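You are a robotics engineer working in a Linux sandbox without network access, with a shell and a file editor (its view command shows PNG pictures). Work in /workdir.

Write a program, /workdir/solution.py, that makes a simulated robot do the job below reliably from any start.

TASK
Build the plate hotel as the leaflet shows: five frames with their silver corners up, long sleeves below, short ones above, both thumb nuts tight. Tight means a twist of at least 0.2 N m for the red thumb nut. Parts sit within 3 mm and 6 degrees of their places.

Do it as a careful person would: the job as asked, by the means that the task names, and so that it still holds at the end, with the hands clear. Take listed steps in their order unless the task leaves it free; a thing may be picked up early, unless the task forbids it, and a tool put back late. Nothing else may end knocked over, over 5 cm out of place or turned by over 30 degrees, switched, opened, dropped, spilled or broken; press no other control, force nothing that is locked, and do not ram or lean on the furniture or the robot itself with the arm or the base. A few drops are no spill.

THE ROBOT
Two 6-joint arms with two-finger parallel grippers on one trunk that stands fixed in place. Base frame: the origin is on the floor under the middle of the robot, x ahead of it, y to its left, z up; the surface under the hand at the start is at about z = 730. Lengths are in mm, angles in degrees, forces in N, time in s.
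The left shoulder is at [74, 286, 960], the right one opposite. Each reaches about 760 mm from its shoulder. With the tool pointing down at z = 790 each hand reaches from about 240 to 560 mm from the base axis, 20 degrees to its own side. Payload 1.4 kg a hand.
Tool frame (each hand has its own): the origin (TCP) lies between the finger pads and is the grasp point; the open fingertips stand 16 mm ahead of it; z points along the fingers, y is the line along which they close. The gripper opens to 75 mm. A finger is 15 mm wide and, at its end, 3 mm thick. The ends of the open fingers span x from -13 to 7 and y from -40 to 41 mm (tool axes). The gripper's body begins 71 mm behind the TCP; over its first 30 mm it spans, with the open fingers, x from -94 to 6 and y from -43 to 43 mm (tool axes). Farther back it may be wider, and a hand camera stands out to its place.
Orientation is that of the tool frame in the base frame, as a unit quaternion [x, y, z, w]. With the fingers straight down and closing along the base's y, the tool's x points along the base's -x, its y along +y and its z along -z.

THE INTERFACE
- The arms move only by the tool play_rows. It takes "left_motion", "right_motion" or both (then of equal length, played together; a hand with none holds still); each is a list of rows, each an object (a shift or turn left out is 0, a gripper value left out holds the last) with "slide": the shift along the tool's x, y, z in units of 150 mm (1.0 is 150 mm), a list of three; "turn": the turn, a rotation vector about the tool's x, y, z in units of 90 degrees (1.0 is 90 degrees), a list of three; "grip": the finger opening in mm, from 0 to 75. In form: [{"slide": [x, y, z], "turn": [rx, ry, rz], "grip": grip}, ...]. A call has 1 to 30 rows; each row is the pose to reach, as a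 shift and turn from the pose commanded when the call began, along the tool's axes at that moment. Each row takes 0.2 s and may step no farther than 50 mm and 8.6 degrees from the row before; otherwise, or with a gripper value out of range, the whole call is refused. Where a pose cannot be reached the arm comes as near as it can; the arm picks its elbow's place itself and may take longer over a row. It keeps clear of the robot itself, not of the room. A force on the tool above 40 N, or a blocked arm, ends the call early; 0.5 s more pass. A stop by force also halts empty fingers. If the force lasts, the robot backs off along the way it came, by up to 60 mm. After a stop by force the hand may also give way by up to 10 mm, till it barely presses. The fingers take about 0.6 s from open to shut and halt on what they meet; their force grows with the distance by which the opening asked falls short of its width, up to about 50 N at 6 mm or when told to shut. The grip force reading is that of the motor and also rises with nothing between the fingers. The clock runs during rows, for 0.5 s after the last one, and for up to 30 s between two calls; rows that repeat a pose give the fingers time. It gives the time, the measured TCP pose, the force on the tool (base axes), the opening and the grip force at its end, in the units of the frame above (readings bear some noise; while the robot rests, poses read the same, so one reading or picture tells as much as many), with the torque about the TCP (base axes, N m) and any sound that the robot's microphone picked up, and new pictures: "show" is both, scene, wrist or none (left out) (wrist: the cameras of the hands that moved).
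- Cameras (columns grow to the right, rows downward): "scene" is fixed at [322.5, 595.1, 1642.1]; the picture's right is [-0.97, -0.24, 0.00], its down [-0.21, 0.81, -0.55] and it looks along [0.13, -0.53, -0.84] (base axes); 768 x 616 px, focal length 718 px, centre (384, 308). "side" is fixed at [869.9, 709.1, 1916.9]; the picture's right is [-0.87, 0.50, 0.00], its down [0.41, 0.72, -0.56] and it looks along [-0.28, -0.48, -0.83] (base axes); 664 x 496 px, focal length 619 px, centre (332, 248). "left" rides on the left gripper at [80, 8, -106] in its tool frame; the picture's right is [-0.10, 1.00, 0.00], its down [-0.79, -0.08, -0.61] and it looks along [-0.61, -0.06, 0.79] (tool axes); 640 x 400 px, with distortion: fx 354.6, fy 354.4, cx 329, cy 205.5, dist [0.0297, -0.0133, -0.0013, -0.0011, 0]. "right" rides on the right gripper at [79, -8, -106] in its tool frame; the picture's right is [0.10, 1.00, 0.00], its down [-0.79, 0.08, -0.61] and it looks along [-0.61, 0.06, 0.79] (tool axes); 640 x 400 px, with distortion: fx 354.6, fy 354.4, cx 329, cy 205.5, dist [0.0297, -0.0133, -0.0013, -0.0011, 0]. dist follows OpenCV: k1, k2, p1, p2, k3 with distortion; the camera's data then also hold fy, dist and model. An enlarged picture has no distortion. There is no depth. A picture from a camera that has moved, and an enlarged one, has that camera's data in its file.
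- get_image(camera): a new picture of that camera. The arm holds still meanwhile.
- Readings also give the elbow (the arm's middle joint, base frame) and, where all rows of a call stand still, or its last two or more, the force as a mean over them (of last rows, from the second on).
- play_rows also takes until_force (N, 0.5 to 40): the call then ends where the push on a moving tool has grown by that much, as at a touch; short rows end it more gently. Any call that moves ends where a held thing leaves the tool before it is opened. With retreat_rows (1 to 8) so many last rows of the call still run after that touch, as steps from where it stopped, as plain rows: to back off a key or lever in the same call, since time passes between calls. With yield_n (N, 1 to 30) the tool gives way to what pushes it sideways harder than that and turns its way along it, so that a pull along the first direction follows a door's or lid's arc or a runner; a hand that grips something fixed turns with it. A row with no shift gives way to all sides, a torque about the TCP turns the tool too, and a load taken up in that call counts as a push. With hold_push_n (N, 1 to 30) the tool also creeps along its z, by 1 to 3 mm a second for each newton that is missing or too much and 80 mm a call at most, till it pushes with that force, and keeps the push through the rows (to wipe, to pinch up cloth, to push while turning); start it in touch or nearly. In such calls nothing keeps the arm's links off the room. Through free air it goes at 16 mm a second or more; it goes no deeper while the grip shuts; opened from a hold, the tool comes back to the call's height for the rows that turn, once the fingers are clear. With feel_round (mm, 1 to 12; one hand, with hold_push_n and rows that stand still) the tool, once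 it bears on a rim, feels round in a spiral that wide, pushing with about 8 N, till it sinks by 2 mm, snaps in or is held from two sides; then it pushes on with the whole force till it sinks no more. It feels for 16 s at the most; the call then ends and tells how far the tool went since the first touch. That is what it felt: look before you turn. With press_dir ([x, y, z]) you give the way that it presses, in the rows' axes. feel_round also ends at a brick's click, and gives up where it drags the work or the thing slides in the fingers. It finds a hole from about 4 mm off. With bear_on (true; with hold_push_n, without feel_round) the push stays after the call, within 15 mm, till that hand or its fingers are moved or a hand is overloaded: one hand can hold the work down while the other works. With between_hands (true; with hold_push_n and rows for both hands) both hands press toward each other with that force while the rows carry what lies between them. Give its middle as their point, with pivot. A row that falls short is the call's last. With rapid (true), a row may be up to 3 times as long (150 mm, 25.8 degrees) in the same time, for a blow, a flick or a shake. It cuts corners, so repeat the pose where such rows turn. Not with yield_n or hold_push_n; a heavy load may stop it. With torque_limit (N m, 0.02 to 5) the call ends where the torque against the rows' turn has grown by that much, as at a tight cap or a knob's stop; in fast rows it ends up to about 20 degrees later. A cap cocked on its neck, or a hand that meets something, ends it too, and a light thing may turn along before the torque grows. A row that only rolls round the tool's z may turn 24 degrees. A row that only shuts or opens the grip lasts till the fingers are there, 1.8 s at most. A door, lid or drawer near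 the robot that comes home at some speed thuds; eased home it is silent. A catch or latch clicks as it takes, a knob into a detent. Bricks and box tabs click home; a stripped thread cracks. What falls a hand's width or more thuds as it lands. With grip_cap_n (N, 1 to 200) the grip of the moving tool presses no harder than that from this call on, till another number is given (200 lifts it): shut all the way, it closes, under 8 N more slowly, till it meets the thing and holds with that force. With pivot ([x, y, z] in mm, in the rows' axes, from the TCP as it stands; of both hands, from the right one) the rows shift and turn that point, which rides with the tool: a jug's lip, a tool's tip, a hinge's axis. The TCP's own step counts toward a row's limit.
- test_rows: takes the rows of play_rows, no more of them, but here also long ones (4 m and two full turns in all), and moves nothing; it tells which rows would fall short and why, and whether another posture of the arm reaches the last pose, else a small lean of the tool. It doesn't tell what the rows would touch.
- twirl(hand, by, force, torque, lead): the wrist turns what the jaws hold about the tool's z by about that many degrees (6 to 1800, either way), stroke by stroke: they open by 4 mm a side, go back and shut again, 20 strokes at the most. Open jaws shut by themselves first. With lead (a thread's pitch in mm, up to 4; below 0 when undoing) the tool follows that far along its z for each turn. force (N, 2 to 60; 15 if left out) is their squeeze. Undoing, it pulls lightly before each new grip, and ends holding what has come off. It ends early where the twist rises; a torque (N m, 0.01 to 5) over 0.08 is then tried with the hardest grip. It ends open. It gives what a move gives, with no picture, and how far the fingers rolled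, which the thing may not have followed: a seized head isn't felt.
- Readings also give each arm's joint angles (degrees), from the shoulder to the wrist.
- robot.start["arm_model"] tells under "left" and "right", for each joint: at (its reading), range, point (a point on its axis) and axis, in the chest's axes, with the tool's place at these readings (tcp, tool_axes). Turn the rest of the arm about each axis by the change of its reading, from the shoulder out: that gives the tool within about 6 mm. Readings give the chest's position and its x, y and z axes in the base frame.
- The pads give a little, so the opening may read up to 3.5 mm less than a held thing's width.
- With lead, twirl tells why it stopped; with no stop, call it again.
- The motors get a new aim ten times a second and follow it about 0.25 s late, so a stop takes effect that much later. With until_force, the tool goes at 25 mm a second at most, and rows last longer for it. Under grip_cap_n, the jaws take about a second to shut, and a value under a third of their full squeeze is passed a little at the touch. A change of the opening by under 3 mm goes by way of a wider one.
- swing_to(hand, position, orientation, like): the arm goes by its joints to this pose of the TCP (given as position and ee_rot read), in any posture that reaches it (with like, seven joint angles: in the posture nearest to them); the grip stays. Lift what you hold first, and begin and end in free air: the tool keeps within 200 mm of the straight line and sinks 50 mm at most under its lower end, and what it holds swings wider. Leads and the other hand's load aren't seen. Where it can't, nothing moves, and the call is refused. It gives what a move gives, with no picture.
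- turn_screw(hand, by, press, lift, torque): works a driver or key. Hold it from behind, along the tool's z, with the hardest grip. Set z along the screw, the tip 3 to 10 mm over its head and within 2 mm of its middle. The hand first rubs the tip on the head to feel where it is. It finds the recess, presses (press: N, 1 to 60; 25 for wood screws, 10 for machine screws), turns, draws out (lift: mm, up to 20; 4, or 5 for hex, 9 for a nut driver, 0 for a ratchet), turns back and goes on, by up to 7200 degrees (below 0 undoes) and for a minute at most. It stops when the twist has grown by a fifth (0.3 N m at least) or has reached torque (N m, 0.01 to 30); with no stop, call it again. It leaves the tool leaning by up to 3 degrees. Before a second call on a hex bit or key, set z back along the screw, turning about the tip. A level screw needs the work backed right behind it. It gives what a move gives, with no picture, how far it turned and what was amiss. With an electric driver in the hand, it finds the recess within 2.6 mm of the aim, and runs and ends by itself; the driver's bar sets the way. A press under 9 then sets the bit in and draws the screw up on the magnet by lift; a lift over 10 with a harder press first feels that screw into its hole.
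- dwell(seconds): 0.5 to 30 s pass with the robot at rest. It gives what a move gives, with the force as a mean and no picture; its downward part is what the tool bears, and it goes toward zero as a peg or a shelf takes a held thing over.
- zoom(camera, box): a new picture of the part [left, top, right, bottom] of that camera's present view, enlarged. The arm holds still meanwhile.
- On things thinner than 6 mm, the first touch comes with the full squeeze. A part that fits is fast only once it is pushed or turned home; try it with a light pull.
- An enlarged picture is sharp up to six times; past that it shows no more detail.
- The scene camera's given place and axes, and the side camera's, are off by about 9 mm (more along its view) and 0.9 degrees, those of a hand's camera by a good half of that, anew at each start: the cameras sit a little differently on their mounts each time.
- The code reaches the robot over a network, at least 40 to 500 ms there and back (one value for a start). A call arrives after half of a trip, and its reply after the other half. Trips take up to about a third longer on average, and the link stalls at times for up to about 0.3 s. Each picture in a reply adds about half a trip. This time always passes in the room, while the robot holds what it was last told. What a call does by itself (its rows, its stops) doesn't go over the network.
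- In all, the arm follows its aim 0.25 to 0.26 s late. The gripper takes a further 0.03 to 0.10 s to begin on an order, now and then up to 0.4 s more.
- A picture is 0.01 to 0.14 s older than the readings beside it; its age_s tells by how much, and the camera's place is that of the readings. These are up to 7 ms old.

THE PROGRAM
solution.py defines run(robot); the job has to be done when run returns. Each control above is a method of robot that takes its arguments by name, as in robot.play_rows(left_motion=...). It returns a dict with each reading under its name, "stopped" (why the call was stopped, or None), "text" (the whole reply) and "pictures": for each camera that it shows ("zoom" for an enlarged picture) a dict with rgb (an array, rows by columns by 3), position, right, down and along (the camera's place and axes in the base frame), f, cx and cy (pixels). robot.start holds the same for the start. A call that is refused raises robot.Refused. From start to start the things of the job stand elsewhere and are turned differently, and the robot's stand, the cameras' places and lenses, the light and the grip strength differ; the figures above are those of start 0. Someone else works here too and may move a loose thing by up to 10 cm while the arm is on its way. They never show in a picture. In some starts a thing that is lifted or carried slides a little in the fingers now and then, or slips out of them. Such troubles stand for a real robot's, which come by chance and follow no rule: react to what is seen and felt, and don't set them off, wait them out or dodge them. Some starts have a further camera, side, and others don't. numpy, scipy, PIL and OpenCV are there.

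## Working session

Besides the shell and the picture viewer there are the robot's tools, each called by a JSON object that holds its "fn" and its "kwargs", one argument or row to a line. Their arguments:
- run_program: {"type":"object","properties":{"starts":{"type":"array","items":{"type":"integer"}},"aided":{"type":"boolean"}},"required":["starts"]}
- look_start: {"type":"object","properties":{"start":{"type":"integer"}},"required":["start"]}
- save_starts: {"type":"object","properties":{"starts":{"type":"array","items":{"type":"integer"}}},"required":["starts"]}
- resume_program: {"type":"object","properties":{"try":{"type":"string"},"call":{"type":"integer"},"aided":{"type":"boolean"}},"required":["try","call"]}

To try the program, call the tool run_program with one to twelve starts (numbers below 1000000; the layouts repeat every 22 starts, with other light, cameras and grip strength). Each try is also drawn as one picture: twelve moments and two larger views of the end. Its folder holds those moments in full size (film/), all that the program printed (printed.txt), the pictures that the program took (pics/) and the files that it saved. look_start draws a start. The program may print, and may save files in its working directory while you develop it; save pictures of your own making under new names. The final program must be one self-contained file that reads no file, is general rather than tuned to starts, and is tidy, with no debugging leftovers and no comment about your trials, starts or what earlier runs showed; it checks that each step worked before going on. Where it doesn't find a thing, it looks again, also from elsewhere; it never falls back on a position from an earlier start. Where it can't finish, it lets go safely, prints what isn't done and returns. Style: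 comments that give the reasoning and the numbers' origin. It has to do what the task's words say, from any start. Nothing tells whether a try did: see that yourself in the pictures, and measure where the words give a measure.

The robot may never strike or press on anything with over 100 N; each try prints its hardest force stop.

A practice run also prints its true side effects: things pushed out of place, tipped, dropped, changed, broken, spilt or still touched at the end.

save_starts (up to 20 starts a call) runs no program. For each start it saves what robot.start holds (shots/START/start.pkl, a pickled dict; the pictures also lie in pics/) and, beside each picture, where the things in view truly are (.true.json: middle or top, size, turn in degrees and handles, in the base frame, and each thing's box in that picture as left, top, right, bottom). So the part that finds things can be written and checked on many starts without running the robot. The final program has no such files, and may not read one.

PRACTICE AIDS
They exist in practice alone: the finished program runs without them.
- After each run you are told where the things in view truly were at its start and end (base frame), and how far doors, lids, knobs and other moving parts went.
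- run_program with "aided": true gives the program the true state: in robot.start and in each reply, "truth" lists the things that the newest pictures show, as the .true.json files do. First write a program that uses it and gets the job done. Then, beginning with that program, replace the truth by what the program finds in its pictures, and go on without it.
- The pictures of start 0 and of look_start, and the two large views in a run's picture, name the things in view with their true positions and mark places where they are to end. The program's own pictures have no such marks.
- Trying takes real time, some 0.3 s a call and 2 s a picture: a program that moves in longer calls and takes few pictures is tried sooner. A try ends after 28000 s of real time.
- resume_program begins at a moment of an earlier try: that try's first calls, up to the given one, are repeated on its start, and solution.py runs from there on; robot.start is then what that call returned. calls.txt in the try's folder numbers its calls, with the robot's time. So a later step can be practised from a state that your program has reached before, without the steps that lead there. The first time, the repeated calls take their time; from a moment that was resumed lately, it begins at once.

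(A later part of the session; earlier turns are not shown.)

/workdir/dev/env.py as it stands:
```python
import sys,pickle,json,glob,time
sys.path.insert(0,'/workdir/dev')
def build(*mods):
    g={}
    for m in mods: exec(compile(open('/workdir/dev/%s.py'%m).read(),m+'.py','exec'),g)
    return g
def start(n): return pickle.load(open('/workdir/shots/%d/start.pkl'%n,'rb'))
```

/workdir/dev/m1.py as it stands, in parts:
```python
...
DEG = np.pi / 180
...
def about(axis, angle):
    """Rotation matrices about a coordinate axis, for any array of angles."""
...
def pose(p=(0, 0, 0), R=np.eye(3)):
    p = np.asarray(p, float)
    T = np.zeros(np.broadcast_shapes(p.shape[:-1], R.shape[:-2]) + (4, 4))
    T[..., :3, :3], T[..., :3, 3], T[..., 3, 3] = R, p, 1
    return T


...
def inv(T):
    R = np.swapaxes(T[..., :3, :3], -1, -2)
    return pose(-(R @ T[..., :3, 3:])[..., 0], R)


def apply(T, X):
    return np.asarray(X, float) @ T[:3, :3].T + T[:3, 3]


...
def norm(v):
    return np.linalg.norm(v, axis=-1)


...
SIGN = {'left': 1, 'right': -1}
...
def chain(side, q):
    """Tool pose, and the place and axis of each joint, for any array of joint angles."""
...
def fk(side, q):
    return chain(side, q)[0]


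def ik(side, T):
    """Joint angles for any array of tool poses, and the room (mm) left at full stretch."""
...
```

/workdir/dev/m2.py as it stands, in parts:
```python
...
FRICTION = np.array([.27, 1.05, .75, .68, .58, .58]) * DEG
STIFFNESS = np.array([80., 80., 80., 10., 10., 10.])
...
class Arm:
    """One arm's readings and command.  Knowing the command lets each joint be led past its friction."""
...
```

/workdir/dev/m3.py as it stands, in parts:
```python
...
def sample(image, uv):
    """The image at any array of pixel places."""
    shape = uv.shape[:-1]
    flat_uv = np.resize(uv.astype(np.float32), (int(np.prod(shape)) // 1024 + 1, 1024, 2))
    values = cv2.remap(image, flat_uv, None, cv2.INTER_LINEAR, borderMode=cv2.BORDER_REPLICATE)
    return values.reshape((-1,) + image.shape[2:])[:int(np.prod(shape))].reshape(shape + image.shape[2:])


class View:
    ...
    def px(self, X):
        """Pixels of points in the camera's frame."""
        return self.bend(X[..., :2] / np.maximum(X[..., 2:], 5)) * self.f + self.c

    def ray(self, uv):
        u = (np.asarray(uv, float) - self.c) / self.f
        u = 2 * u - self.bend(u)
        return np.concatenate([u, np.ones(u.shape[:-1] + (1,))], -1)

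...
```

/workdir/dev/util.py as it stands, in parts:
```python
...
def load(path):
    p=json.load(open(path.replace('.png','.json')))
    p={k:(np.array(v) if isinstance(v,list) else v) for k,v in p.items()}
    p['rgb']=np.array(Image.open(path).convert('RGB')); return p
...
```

View /tmp/m.png

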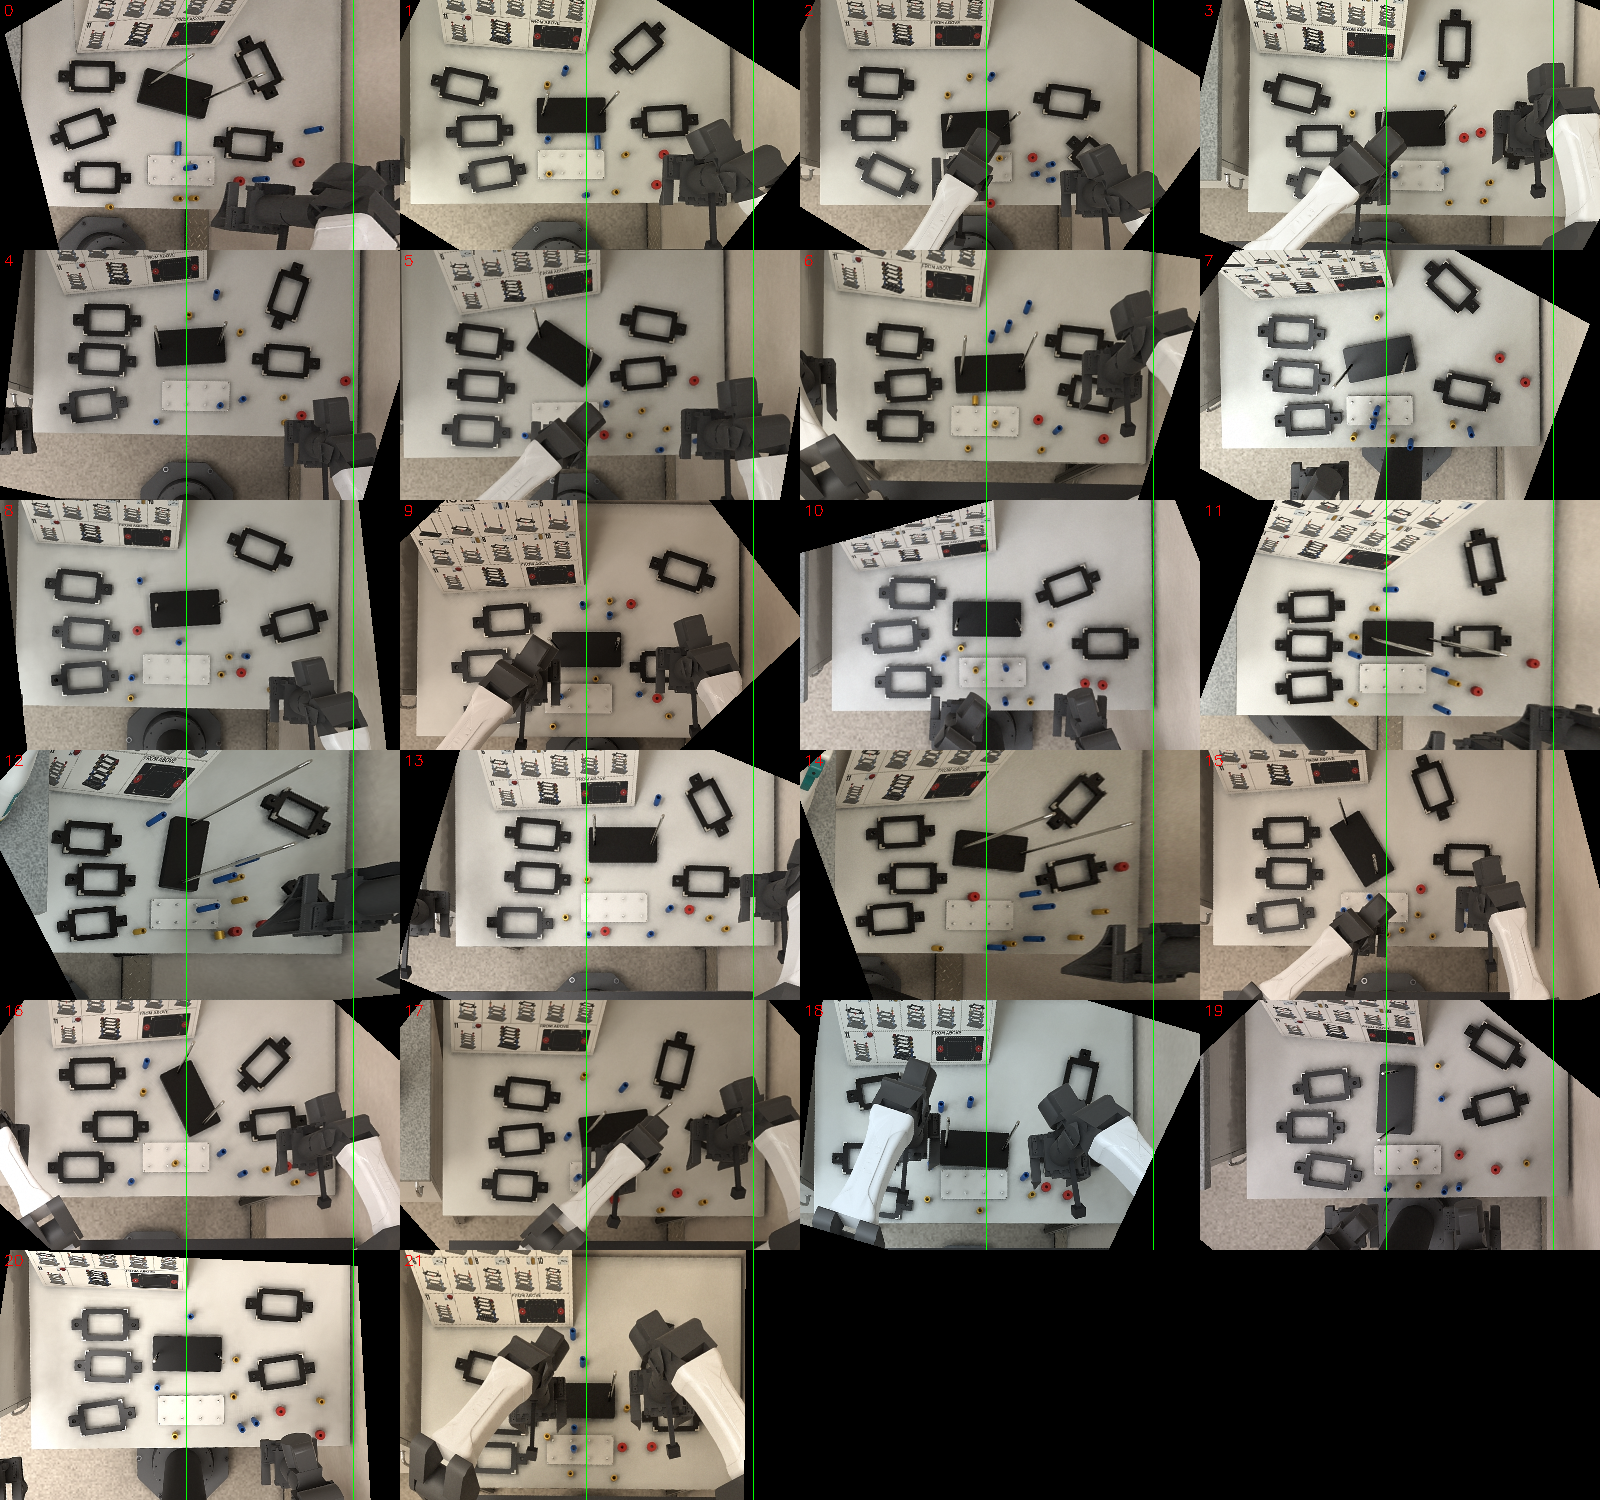

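```bash
cd /workdir; cat > dev/m5a.py <<'E'


def beads(a, b, n, r0, r1=None):
    return np.c_[np.linspace(a, b, n), np.linspace(r0, r1 or r0, n)]


def hand_balls(side, opening):
    """Balls (x, y, z, radius) in the tool frame that cover a hand: fingers, body, motor, camera."""
    finger = np.concatenate([beads((6 - r, y, z), (x + r, y, z), n, r) for z, x, y, r, n in (
        (14.5, -10, 1.5, 2.5, 4), (9, -14, 2, 3, 4), (3, -20, 2.5, 3.5, 4), (-4, -26, 3.5, 4.5, 4), (-13, -34, 4.5, 6, 4),
        (-24, -43, 7, 8, 4), (-38, -55, 10, 11, 4), (-56, -75, 13, 14, 4))]) + [0, opening / 2, 0, 0]
    y = 9 * SIGN[side]
    return np.concatenate([finger, finger * [1, -1, 1, 1]] + [beads((x, -30, -86), (x, 30, -86), 4, 19) for x in (-9, -32, -56, -79)] + [
        beads((0, -38, -63), (0, 38, -63), 6, 10), beads((-44, 0, -115), (-44, 0, -175), 3, 37),
        beads((5, y, -122), (70, y, -122), 7, 10), [(92, y, -122, 23)]])


def arm_balls(side, q, opening):
    """Centres of the balls of arm and hand for any array of joint angles, and their radii."""
    T, (places, axes), own = fk(side, q), chain(side, q)[1:], hand_balls(side, opening)
    shoulder, elbow, knuckle, wrist = np.moveaxis(places[..., 1:5, :], -2, 0)
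    links = [(shoulder, elbow, 6, 45), (elbow, knuckle, 7, 42), (knuckle, wrist - 60 * axes[..., 4, :], 3, 40)]
    centres = [own[:, :3] @ np.swapaxes(T[..., :3, :3], -1, -2) + T[..., None, :3, 3]]
    centres += [np.linspace(a, b, n, axis=-2) for a, b, n, _ in links]
    return np.concatenate(centres, -2), np.r_[own[:, 3], [r for _, _, n, r in links for _ in range(n)]]
E
cat > dev/b2.py <<'E'
from env import *
globals().update(build('m1','m2','m3','m4','m5a','dbg'))
from PIL import Image
ims=[]
for n,cam in ((21,'scene'),(0,'scene'),(0,'side'),(12,'scene')):
    s=start(n);v=View(cam,s['pictures'][cam]);im=cv2.resize((255*(v.rgb/255.)**.6).astype(np.uint8),None,fx=2,fy=2)
    for side in SIGN:
        a=Arm(side,s);C,r=arm_balls(side,a.q,75);Y=apply(inv(v.given),C)
        for u,k,z in zip(v.px(Y),r,Y[:,2]):
            if k>9: cv2.circle(im,tuple(int(t) for t in u*2),int(2*k*v.f[0]/z),(0,255,0),1)
    ims.append(cv2.resize(im,(900,720),interpolation=cv2.INTER_AREA))
Image.fromarray(np.vstack([np.hstack(ims[i:i+2]) for i in range(0,4,2)])).save('/tmp/m.png')
E
cd dev; python3 b2.py
```

```text
(no output)
```

View /tmp/m.png

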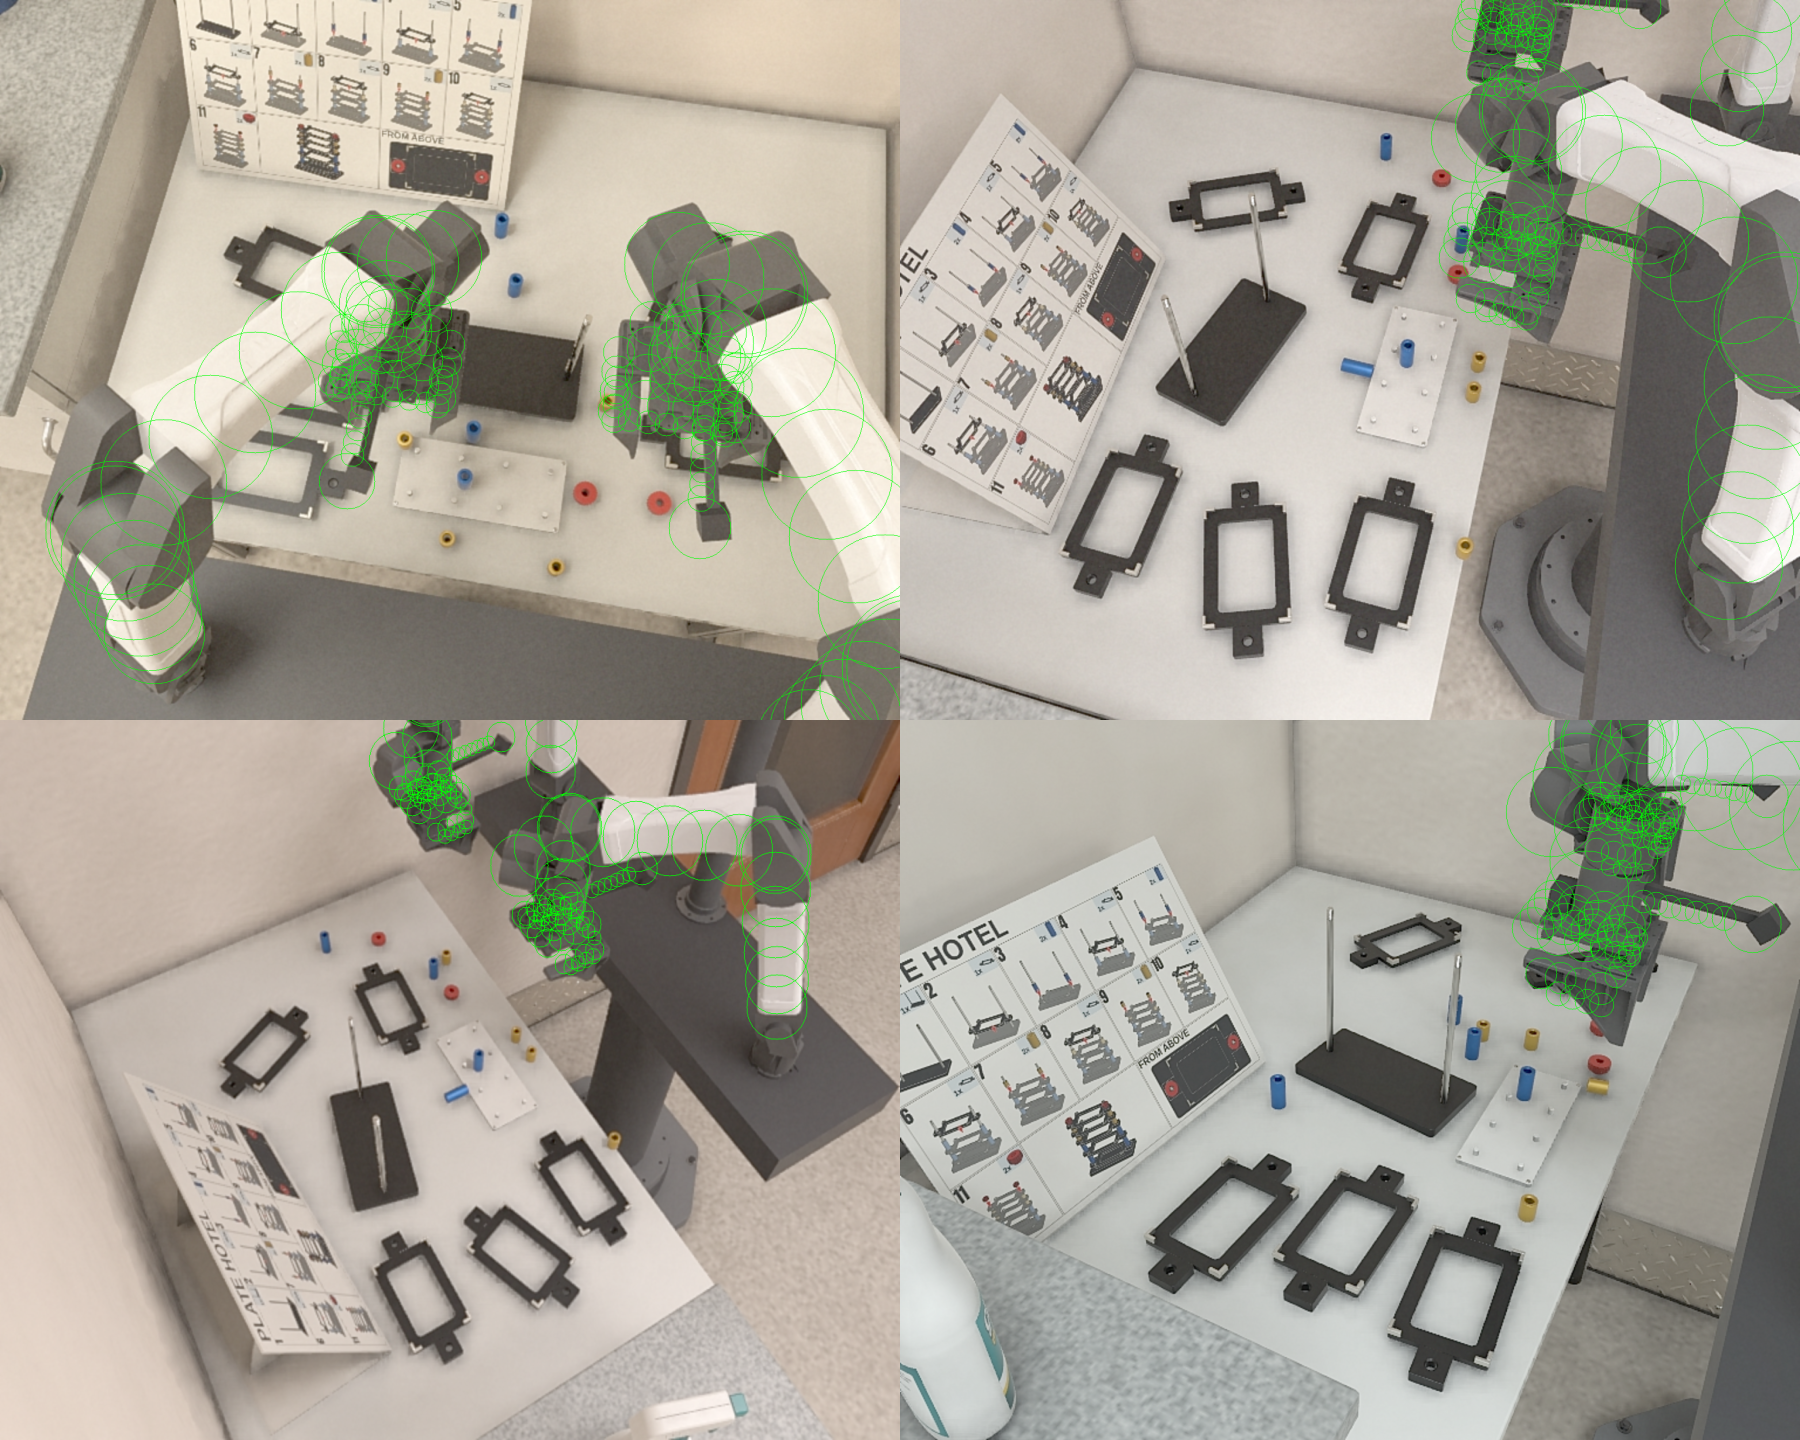

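```bash
cd /workdir/dev; cat > b3.py <<'E'
from env import *
globals().update(build('m1','m2','m3','m4','m5a','dbg'))
from PIL import Image
def back(v,uv,z):
    d=v.given[:3,:3]@v.ray(uv);return v.given[:3,3]+d*(z-v.given[2,3])/d[2]
s=start(0);v=View('side',s['pictures']['side'])
for z in (880,893):
  a=back(v,(566.8,288),z);print(z,a,back(v,(662,251),z),[ (zz,back(v,(566.8,316.8),zz)) for zz in (800,820,840)])
ims=[]
for n in (20,13,10,8):
    s=start(n);v=View('scene',s['pictures']['scene'])
    X=np.stack(np.meshgrid(np.arange(520,320,-.5),np.arange(150,-200,-.5),indexing='ij'),-1)
    X=np.concatenate([X,X[...,:1]*0+736],-1)
    im=sample(v.rgb,v.px(apply(inv(v.given),X))).astype(float);m=np.median(im)
    ims.append(np.clip((im-m)*2.5+140,0,255).astype(np.uint8))
Image.fromarray(np.vstack([np.hstack(ims[i:i+2]) for i in range(0,4,2)])).save('/tmp/m.png')
E
python3 b3.py
```

```text
880 [172.65 412.83 880.  ] [-52.16 443.4  880.  ] [(800, array([164.95, 441.1 , 800.  ])), (820, array([177.58, 445.9 , 820.  ])), (840, array([190.2, 450.7, 840. ]))]
893 [181.39 416.54 893.  ] [-40.6  446.73 893.  ] [(800, array([164.95, 441.1 , 800.  ])), (820, array([177.58, 445.9 , 820.  ])), (840, array([190.2, 450.7, 840. ]))]
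```

View /tmp/m.png

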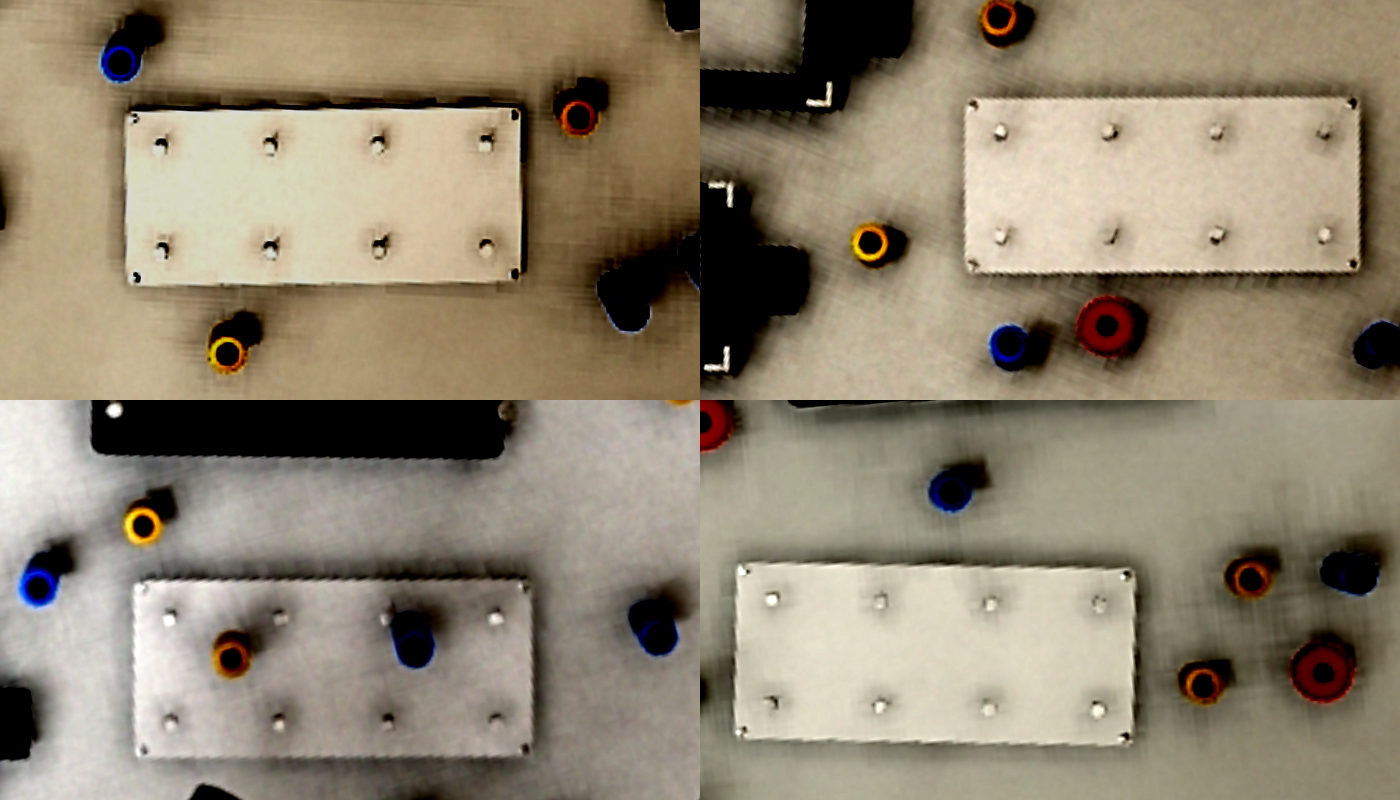

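```bash
cd /workdir/dev; cat > b4.py <<'E'
from env import *
globals().update(build('m1','m2','m3','m4','m5a','dbg'))
from util import load
from PIL import Image
def back(v,uv,z):
    d=v.given[:3,:3]@v.ray(uv);return v.given[:3,3]+d*(z-v.given[2,3])/d[2]
s=start(0);v=View('scene',s['pictures']['scene'])
for z in (870,893): print([back(v,u,z) for u in ((601.6,616),(616,257))])
print(back(v,(586,616),820))
ims=[]
for f in ('037','060'):
    p=load('/workdir/runs/014_start9/pics/%s_zoom.png'%f);v=View('left',p)
    X=apply(inv(v.given),[[454,-78,950]])[0];print(X,v.f/X[2],v.px(X),np.arcsin((v.given[2,3]-950)/norm(X))/DEG)
    ims.append(cv2.resize((255*(v.rgb[40:300,200:460]/255.)**.7).astype(np.uint8),None,fx=3,fy=3,interpolation=cv2.INTER_CUBIC))
Image.fromarray(np.hstack(ims)).save('/tmp/m.png')
L=pickle.load(open('/workdir/runs/014_start9/log.pkl','rb'))
for e in L:
    if e['tag'] in('turn','back'):
        r=e['right'];q=r['q'];T=fk('right',q);c=apply(T,[-2.5,0,12])
        d=(ik('right',pose(c)@pose([0,0,0],about(2,-.01))@pose(-c)@T)[0]-q)/.01
        lag=r['cmd']-q-r['lead']-r['way']*FRICTION
        print(e['tag'],round(e['t']),round(r['open']),'M %.2f'%(STIFFNESS*lag@d),lag/DEG,d,r['M'])
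E
python3 b4.py | head -32
```

```text
[array([143.38, 411.12, 870.  ]), array([162.46, -48.85, 870.  ])]
[array([148.72, 416.6 , 893.  ]), array([167.23, -29.67, 893.  ])]
[147.93 403.29 820.  ]
[-51.83  -6.61 408.35] [5.14 5.14] [336.17 205.32] 15.108121315971214
[-51.68  -8.85 407.32] [5.15 5.15] [339.15 205.51] 15.290308166724532
turn 53 26 M -1.12 [ 0.53 -1.12  1.26 -0.42  1.06  3.88] [ 0.    0.39 -0.69  0.69  0.06  1.07] [0.28, 0.01, 0.02]
turn 54 42 M -1.85 [ 0.01 -1.22  1.44 -2.44  0.72  2.78] [-0.01  0.4  -0.7   0.69  0.03  1.06] [0.03, 0.01, 0.03]
back 60 42 M 0.61 [ 0.19 -0.01 -0.01 -1.03  0.62  2.7 ] [ 0.01 -0.27  0.47 -0.54  0.08  1.07] [-0.04, -0.03, -0.04]
back 61 26 M 1.10 [ 0.12 -0.44  0.92 -0.25  0.16  1.56] [ 0.02 -0.27  0.48 -0.54  0.09  1.07] [0.01, -0.16, -0.07]
turn 66 26 M -1.97 [ 0.29 -0.58  1.83 -0.83  0.16  1.92] [ 0.01  0.42 -0.74  0.73  0.08  1.09] [-0.01, 0.32, 0.08]
turn 67 42 M -1.84 [ 0.17 -0.7   1.43 -1.59  0.08  1.18] [ 0.    0.42 -0.73  0.73  0.05  1.08] [0.02, -0.03, 0.04]
back 73 42 M 0.92 [ 0.12 -0.51  0.84 -0.36  0.11  0.9 ] [ 0.02 -0.26  0.46 -0.52  0.1   1.07] [0.0, -0.03, -0.06]
back 74 26 M 0.51 [ 0.07 -0.34  0.28 -0.4   0.2   0.87] [ 0.02 -0.26  0.46 -0.53  0.1   1.07] [-0.03, -0.02, -0.03]
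turn 80 26 M -0.30 [ 0.35 -0.24  0.43  0.08  0.39  1.31] [ 0.01  0.41 -0.72  0.72  0.07  1.09] [-0.01, 0.4, 0.06]
turn 81 42 M 0.05 [ 0.03  0.02 -0.04 -0.66  0.16  0.45] [ 0.    0.41 -0.71  0.72  0.06  1.08] [0.05, 0.02, 0.02]
back 86 42 M 0.28 [ 0.06 -0.15  0.21 -0.57 -0.06  0.26] [ 0.01 -0.25  0.44 -0.51  0.09  1.06] [-0.01, -0.02, -0.02]
back 87 26 M 0.38 [ 0.12 -0.18  0.25  0.   -0.02  0.85] [ 0.02 -0.25  0.44 -0.51  0.1   1.06] [-0.08, 0.01, -0.02]
turn 92 26 M 0.17 [ 0.3  -0.07  0.04  0.26  0.56  1.04] [ 0.01  0.4  -0.7   0.7   0.07  1.08] [0.16, 0.04, 0.07]
turn 94 42 M -0.81 [ 0.05 -0.44  0.48 -1.28  0.36  0.4 ] [-0.    0.4  -0.71  0.71  0.05  1.08] [0.04, 0.0, 0.01]
back 99 42 M 0.05 [ 0.03 -0.02  0.02  0.05  0.19  0.15] [ 0.02 -0.26  0.45 -0.52  0.1   1.06] [-0.04, -0.03, -0.03]
back 100 26 M 0.83 [ 0.08 -0.44  0.74 -0.4   0.14  0.82] [ 0.02 -0.26  0.46 -0.53  0.1   1.07] [0.02, -0.13, -0.05]
turn 105 26 M 0.07 [ 0.27 -0.09  0.13  0.29  0.03  1.1 ] [ 0.01  0.41 -0.72  0.73  0.07  1.09] [-0.04, 0.34, 0.06]
turn 106 42 M -0.60 [ 0.01 -0.28  0.4  -1.   -0.13  0.5 ] [ 0.    0.42 -0.73  0.73  0.05  1.08] [-0.01, 0.04, 0.02]
back 112 42 M 0.47 [-0.07 -0.41  0.47 -0.22 -0.18  0.17] [ 0.02 -0.25  0.43 -0.51  0.1   1.06] [-0.04, -0.02, -0.01]
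back 114 26 M 0.54 [ 0.06 -0.3   0.42 -0.18  0.12  0.78] [ 0.02 -0.25  0.44 -0.52  0.1   1.06] [-0.2, 0.07, 0.02]
turn 119 26 M 0.38 [ 0.37 -0.04 -0.15  0.42  0.38  1.07] [ 0.01  0.4  -0.7   0.71  0.07  1.09] [0.01, 0.4, 0.05]
turn 120 42 M -0.29 [-0.1  -0.18  0.1  -0.94  0.12  0.14] [ 0.    0.4  -0.71  0.71  0.05  1.08] [0.03, 0.01, 0.02]
back 125 42 M -0.28 [ 0.03  0.25 -0.33 -0.01 -0.04 -0.01] [ 0.02 -0.25  0.43 -0.51  0.1   1.06] [-0.03, -0.02, -0.04]
back 126 26 M 0.60 [ 0.1  -0.26  0.48 -0.21  0.02  1.06] [ 0.02 -0.25  0.44 -0.51  0.1   1.07] [0.02, -0.22, -0.02]
turn 131 26 M -0.68 [ 0.34 -0.34  0.69 -0.2   0.49  1.06] [ 0.01  0.4  -0.7   0.71  0.07  1.08] [0.0, 0.35, 0.03]
turn 132 42 M -1.28 [-0.03 -0.49  0.91 -1.2   0.25  0.26] [ 0.    0.41 -0.71  0.72  0.06  1.08] [-0.02, 0.02, 0.06]
back 138 42 M -0.00 [ 0.15  0.04 -0.17 -0.06  0.25  0.54] [ 0.02 -0.25  0.44 -0.52  0.1   1.06] [-0.02, -0.02, -0.03]
```

View /tmp/m.png

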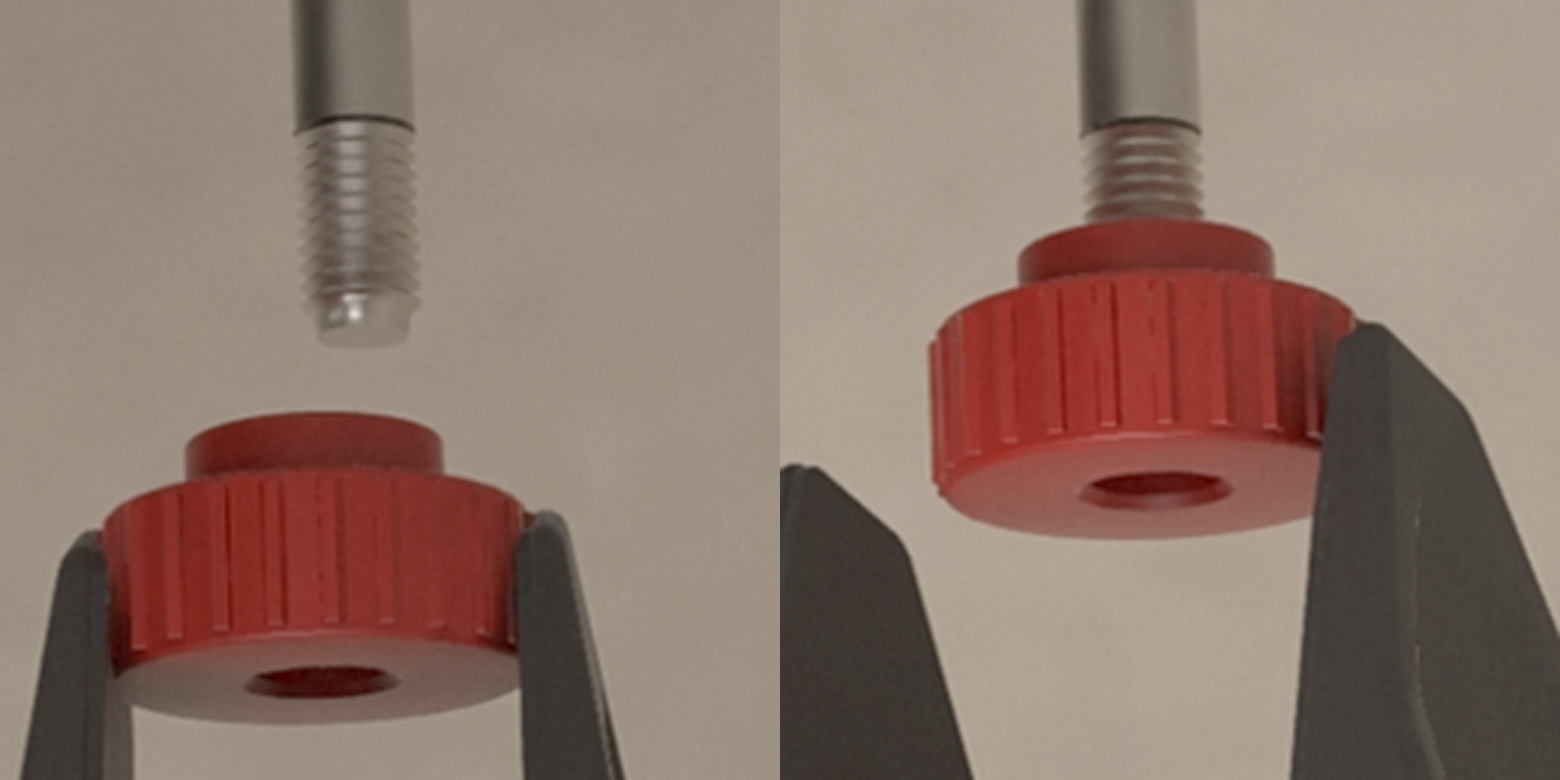

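```bash
cd /workdir/dev; sed -n 40,58p ../runs/014_start9/calls.txt | cut -c1-330; cat > b5.py <<'E'
from env import *
globals().update(build('m1','m2','m3','m4','m5a','dbg'))
L=pickle.load(open(sys.argv[1]+'/log.pkl','rb'));s=sys.argv[2]
for e in L:
    if float(sys.argv[3])<e['t']<float(sys.argv[4]):
        r=e[s];print('%-10s %.1f %2.0f'%(e['tag'][:10],e['t'],r['open']),'q',r['q']/DEG,'cmd-q',(r['cmd']-r['q'])/DEG,'lead',r['lead']/DEG,r['way'].astype(int),r['F'],e['stopped'] or '')
E
python3 b5.py ../runs/014_start9 right 36 70
```

```text
40 53.0 s play_rows
41 54.1 s play_rows
42 54.4 s get_image
43 59.6 s play_rows
44 60.8 s play_rows
45 65.9 s play_rows
46 67.1 s play_rows
47 67.3 s get_image
48 67.6 s get_image
49 68.0 s zoom
50 73.2 s play_rows
51 74.3 s play_rows
52 79.5 s play_rows
53 80.6 s play_rows
54 80.8 s get_image
55 86.1 s play_rows
56 87.2 s play_rows
57 92.3 s play_rows
58 93.5 s play_rows
trim0 1.99 37.0 26 q [ 27.47  39.07 -42.8   86.31 -17.33 -71.85] cmd-q [  0.48   7.28 -12.2    7.9   -1.29  -5.42] lead [ 0.07 -0.11 -0.35  0.07  0.03 -0.04] [ 1  1 -1  1 -1 -1] [-3.9, -1.6, -1.9] 
trim0 1.99 38.8 26 q [ 27.82  40.69 -40.16  83.98 -18.06 -75.8 ] cmd-q [ 0.52  6.77 -9.5   5.64 -1.08 -4.87] lead [ 0.12  4.33 -8.12  5.08 -0.49 -3.4 ] [ 1  1  1 -1 -1 -1] [-0.9, -0.6, 0.3] 
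trim0 3.75 42.0 26 q [ 27.74  40.7  -39.99  83.37 -18.26 -75.74] cmd-q [ 0.27  6.28 -9.22  4.92 -1.07 -4.07] lead [ 0.16  5.3  -9.61  5.94 -0.5  -4.02] [ 1  1  1 -1 -1 -1] [-0.6, 0.1, 0.8] 
trim1 1.05 43.0 26 q [ 27.66  40.83 -40.17  83.16 -18.41 -75.93] cmd-q [ 0.24  6.39 -9.42  6.16 -1.2  -4.65] lead [ 0.16  5.3  -9.61  5.94 -0.5  -4.02] [ 1  1  1 -1 -1 -1] [-1.5, -0.8, 0.2] 
trim2 1.97 43.9 26 q [ 27.64  40.67 -39.9   83.16 -18.72 -75.79] cmd-q [ 0.19  5.46 -8.74  5.94 -1.08 -4.16] lead [ 0.16  5.3  -9.61  5.94 -0.5  -4.02] [ 1  1  1 -1 -1 -1] [0.1, 0.7, -0.2] 
trim3 0.69 44.9 26 q [ 27.62  40.71 -39.8   83.22 -18.71 -75.42] cmd-q [ 0.18  6.48 -9.71  5.88 -0.51 -3.37] lead [ 0.16  5.3  -9.61  5.94 -0.5  -4.02] [ 1  1  1 -1 -1  1] [0.7, 0.9, 2.6] 
trim3 0.69 46.2 26 q [ 27.65  40.65 -39.26  82.98 -18.73 -75.36] cmd-q [  0.13   7.22 -10.15   6.18  -0.47  -4.09] lead [ 0.16  5.3  -9.61  5.94 -0.5  -4.02] [ 1  1  1 -1 -1  1] [-0.1, -0.1, 1.0] 
trim3 0.69 47.6 26 q [ 27.64  40.9  -39.34  83.23 -18.8  -75.43] cmd-q [ 0.17  6.63 -9.53  5.7  -0.42 -3.95] lead [ 0.16  5.3  -9.61  5.94 -0.5  -4.02] [ 1  1  1 -1 -1  1] [0.9, -0.6, 1.3] 
turn       53.0 26 q [ 32.81  43.91 -43.24  85.56  21.35  74.25] cmd-q [ 0.97  5.24 -9.1   6.21  1.14  0.44] lead [ 0.16  5.3  -9.61  5.94 -0.5  -4.02] [ 1  1 -1  1  1  1] [-2.5, -4.4, -3.7] 
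turn       54.1 42 q [ 33.33  44.01 -43.42  87.59  21.69  75.35] cmd-q [ 0.45  5.14 -8.92  4.18  0.8  -0.66] lead [ 0.16  5.3  -9.61  5.94 -0.5  -4.02] [ 1  1 -1  1  1  1] [-3.0, -2.4, -1.9] 
back       59.6 42 q [ 27.75  41.05 -39.56  83.99 -18.55 -78.33] cmd-q [  0.09   6.35 -10.37   5.59  -0.46  -1.9 ] lead [ 0.16  5.3  -9.61  5.94 -0.5  -4.02] [-1  1 -1  1 -1 -1] [-5.0, -0.8, -2.3] 
back       60.8 26 q [ 27.75  41.49 -40.49  83.93 -18.52 -79.08] cmd-q [ 0.09  5.91 -9.44  5.65 -0.48 -1.15] lead [ 0.23  5.3  -9.61  5.22 -0.06 -2.13] [-1  1 -1  1 -1 -1] [-4.3, -1.6, -1.1] 
turn       65.9 26 q [ 32.71  43.32 -43.68  85.89  22.24  76.17] cmd-q [ 0.79  5.77 -8.54  5.07  0.68  0.37] lead [ 0.23  5.3  -9.61  5.22 -0.06 -2.13] [ 1  1 -1  1  1  1] [-2.4, -2.8, 0.7] 
turn       67.1 42 q [ 32.83  43.44 -43.28  86.64  22.33  76.91] cmd-q [ 0.67  5.66 -8.93  4.31  0.6  -0.37] lead [ 0.23  5.3  -9.61  5.22 -0.06 -2.13] [ 1  1 -1  1  1  1] [-2.9, -3.0, -1.8] 
```

```bash
cd /workdir/dev; python3 b5.py ../runs/014_start9 right 0 37.5; python3 b5.py ../runs/014_start9 left 30 40
```

```text
           4.2 75 q [ 6.72 22.67  5.49 57.46  1.48 16.53] cmd-q [ 0.34  0.72  0.71 -0.66  0.59  0.89] lead [0. 0. 0. 0. 0. 0.] [ 1  1  1 -1  1  1] [-0.1, -0.5, 1.3] 
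           8.2 75 q [ 17.24  24.59 -22.95  78.85  -1.14 -18.55] cmd-q [ 0.33  1.16 -0.91  0.61 -0.48 -0.49] lead [ 0.02 -0.11 -0.01  0.01  0.    0.11] [ 1  1 -1  1 -1 -1] [-4.0, -1.7, -3.0] 
           13.2 75 q [ 1.12 14.23 28.77 33.5   8.17 24.52] cmd-q [-0.17  0.84  0.71 -0.75  0.77  0.65] lead [ 0.04 -0.04 -0.07 -0.02  0.04  0.1 ] [-1  1  1 -1  1  1] [0.4, -0.5, 1.0] 
           16.5 75 q [ 4.93  0.7   8.57 70.62  3.13  4.31] cmd-q [ 0.21 -0.96 -0.78  0.77 -0.51 -0.62] lead [ 0.06 -0.1  -0.06 -0.04  0.09  0.09] [ 1 -1 -1  1 -1 -1] [0.8, -1.2, -1.3] 
           20.1 45 q [22.48 -9.92 29.51 50.38  2.75  1.52] cmd-q [ 0.34 -0.96  0.86 -0.87  0.62 -0.58] lead [ 0.02 -0.03 -0.05  0.01  0.08  0.05] [ 1 -1  1 -1  1 -1] [2.7, 0.4, 1.1] 
           22.3 45 q [22.72  6.38 53.58 10.86  2.84  1.44] cmd-q [ 0.11  0.77  0.4  -0.8   0.63 -0.51] lead [ 0.04  0.01  0.01 -0.06  0.07  0.03] [ 1  1  1 -1  1 -1] [-0.8, 0.6, 1.3] 
           25.4 45 q [23.02 15.9  55.96 -1.28  2.83  1.49] cmd-q [-0.2   0.84  0.46 -1.08 -0.68 -0.56] lead [-0.03 -0.09 -0.12 -0.08  0.06  0.04] [ 1  1  1 -1 -1 -1] [-0.6, 0.1, 1.2] 
           27.1 45 q [22.55 17.84 56.43 -4.37  2.47  1.75] cmd-q [-0.22  0.88  0.24 -0.49 -0.48  0.61] lead [-0.03 -0.13 -0.18 -0.19  0.01  0.04] [-1  1  1 -1 -1  1] [-0.5, 1.2, 2.6] 
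trim0 1.99 28.0 45 q [22.53 17.81 56.37 -4.55  2.86  1.63] cmd-q [ 0.02 -0.11 -0.23 -0.8   0.8   0.16] lead [-0.   -0.14 -0.3  -0.06  0.04  0.04] [-1  1  1 -1  1  1] [0.5, -0.2, -0.4] 
trim0 1.99 29.1 26 q [22.51 17.77 56.3  -4.88  3.05  1.57] cmd-q [ 0.04 -0.08 -0.17 -0.48  0.6   0.23] lead [-0.   -0.14 -0.3  -0.06  0.04  0.04] [-1  1  1 -1  1  1] [0.8, -0.1, 0.4] 
trim0 1.99 30.9 26 q [22.54 12.48 55.18  1.08  3.18  1.66] cmd-q [ 0.   -0.85 -0.91  0.65  0.47  0.13] lead [-0.   -0.14 -0.3  -0.06  0.04  0.04] [-1 -1 -1  1  1  1] [0.7, -0.8, -2.0] 
trim0 1.99 33.5 26 q [22.09 -9.4  18.4  61.32  2.69  1.99] cmd-q [-0.06  0.76 -1.3   0.96 -0.56  0.4 ] lead [-0.   -0.02 -0.25 -0.05  0.04  0.04] [-1  1 -1  1 -1  1] [-1.7, -1.6, -2.5] 
trim0 1.99 37.0 26 q [ 27.47  39.07 -42.8   86.31 -17.33 -71.85] cmd-q [  0.48   7.28 -12.2    7.9   -1.29  -5.42] lead [ 0.07 -0.11 -0.35  0.07  0.03 -0.04] [ 1  1 -1  1 -1 -1] [-3.9, -1.6, -1.9] 
trim0 1.99 30.9 75 q [-3.63  3.94  4.12 75.29 -0.41 -3.49] cmd-q [-0.14 -0.73 -0.83  0.79  0.53  0.72] lead [ 0.05  0.06 -0.21  0.08  0.07  0.13] [-1 -1 -1  1  1  1] [-0.1, -0.3, -0.9] 
trim0 1.99 33.5 75 q [-3.65  3.95  4.07 75.34 -0.42 -3.51] cmd-q [-0.12 -0.73 -0.78  0.74  0.53  0.74] lead [ 0.05  0.06 -0.21  0.08  0.07  0.13] [-1 -1 -1  1  1  1] [-0.4, -0.5, 0.0] 
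trim0 1.99 37.0 75 q [-6.98 12.22 -5.82 65.33 33.98 54.44] cmd-q [-0.16  0.99 -1.01  0.75  1.01  0.8 ] lead [ 0.05  0.06 -0.21  0.08  0.07  0.13] [-1  1 -1  1  1  1] [-3.4, 0.0, -1.2] 
trim0 1.99 38.8 75 q [-7.04 12.4  -6.13 65.64 33.96 54.71] cmd-q [-0.11  0.81 -0.71  0.44  1.03  0.52] lead [ 0.07  0.01 -0.23  0.08  0.19  0.16] [-1  1 -1  1  1  1] [-3.7, 0.6, -1.6] 
```

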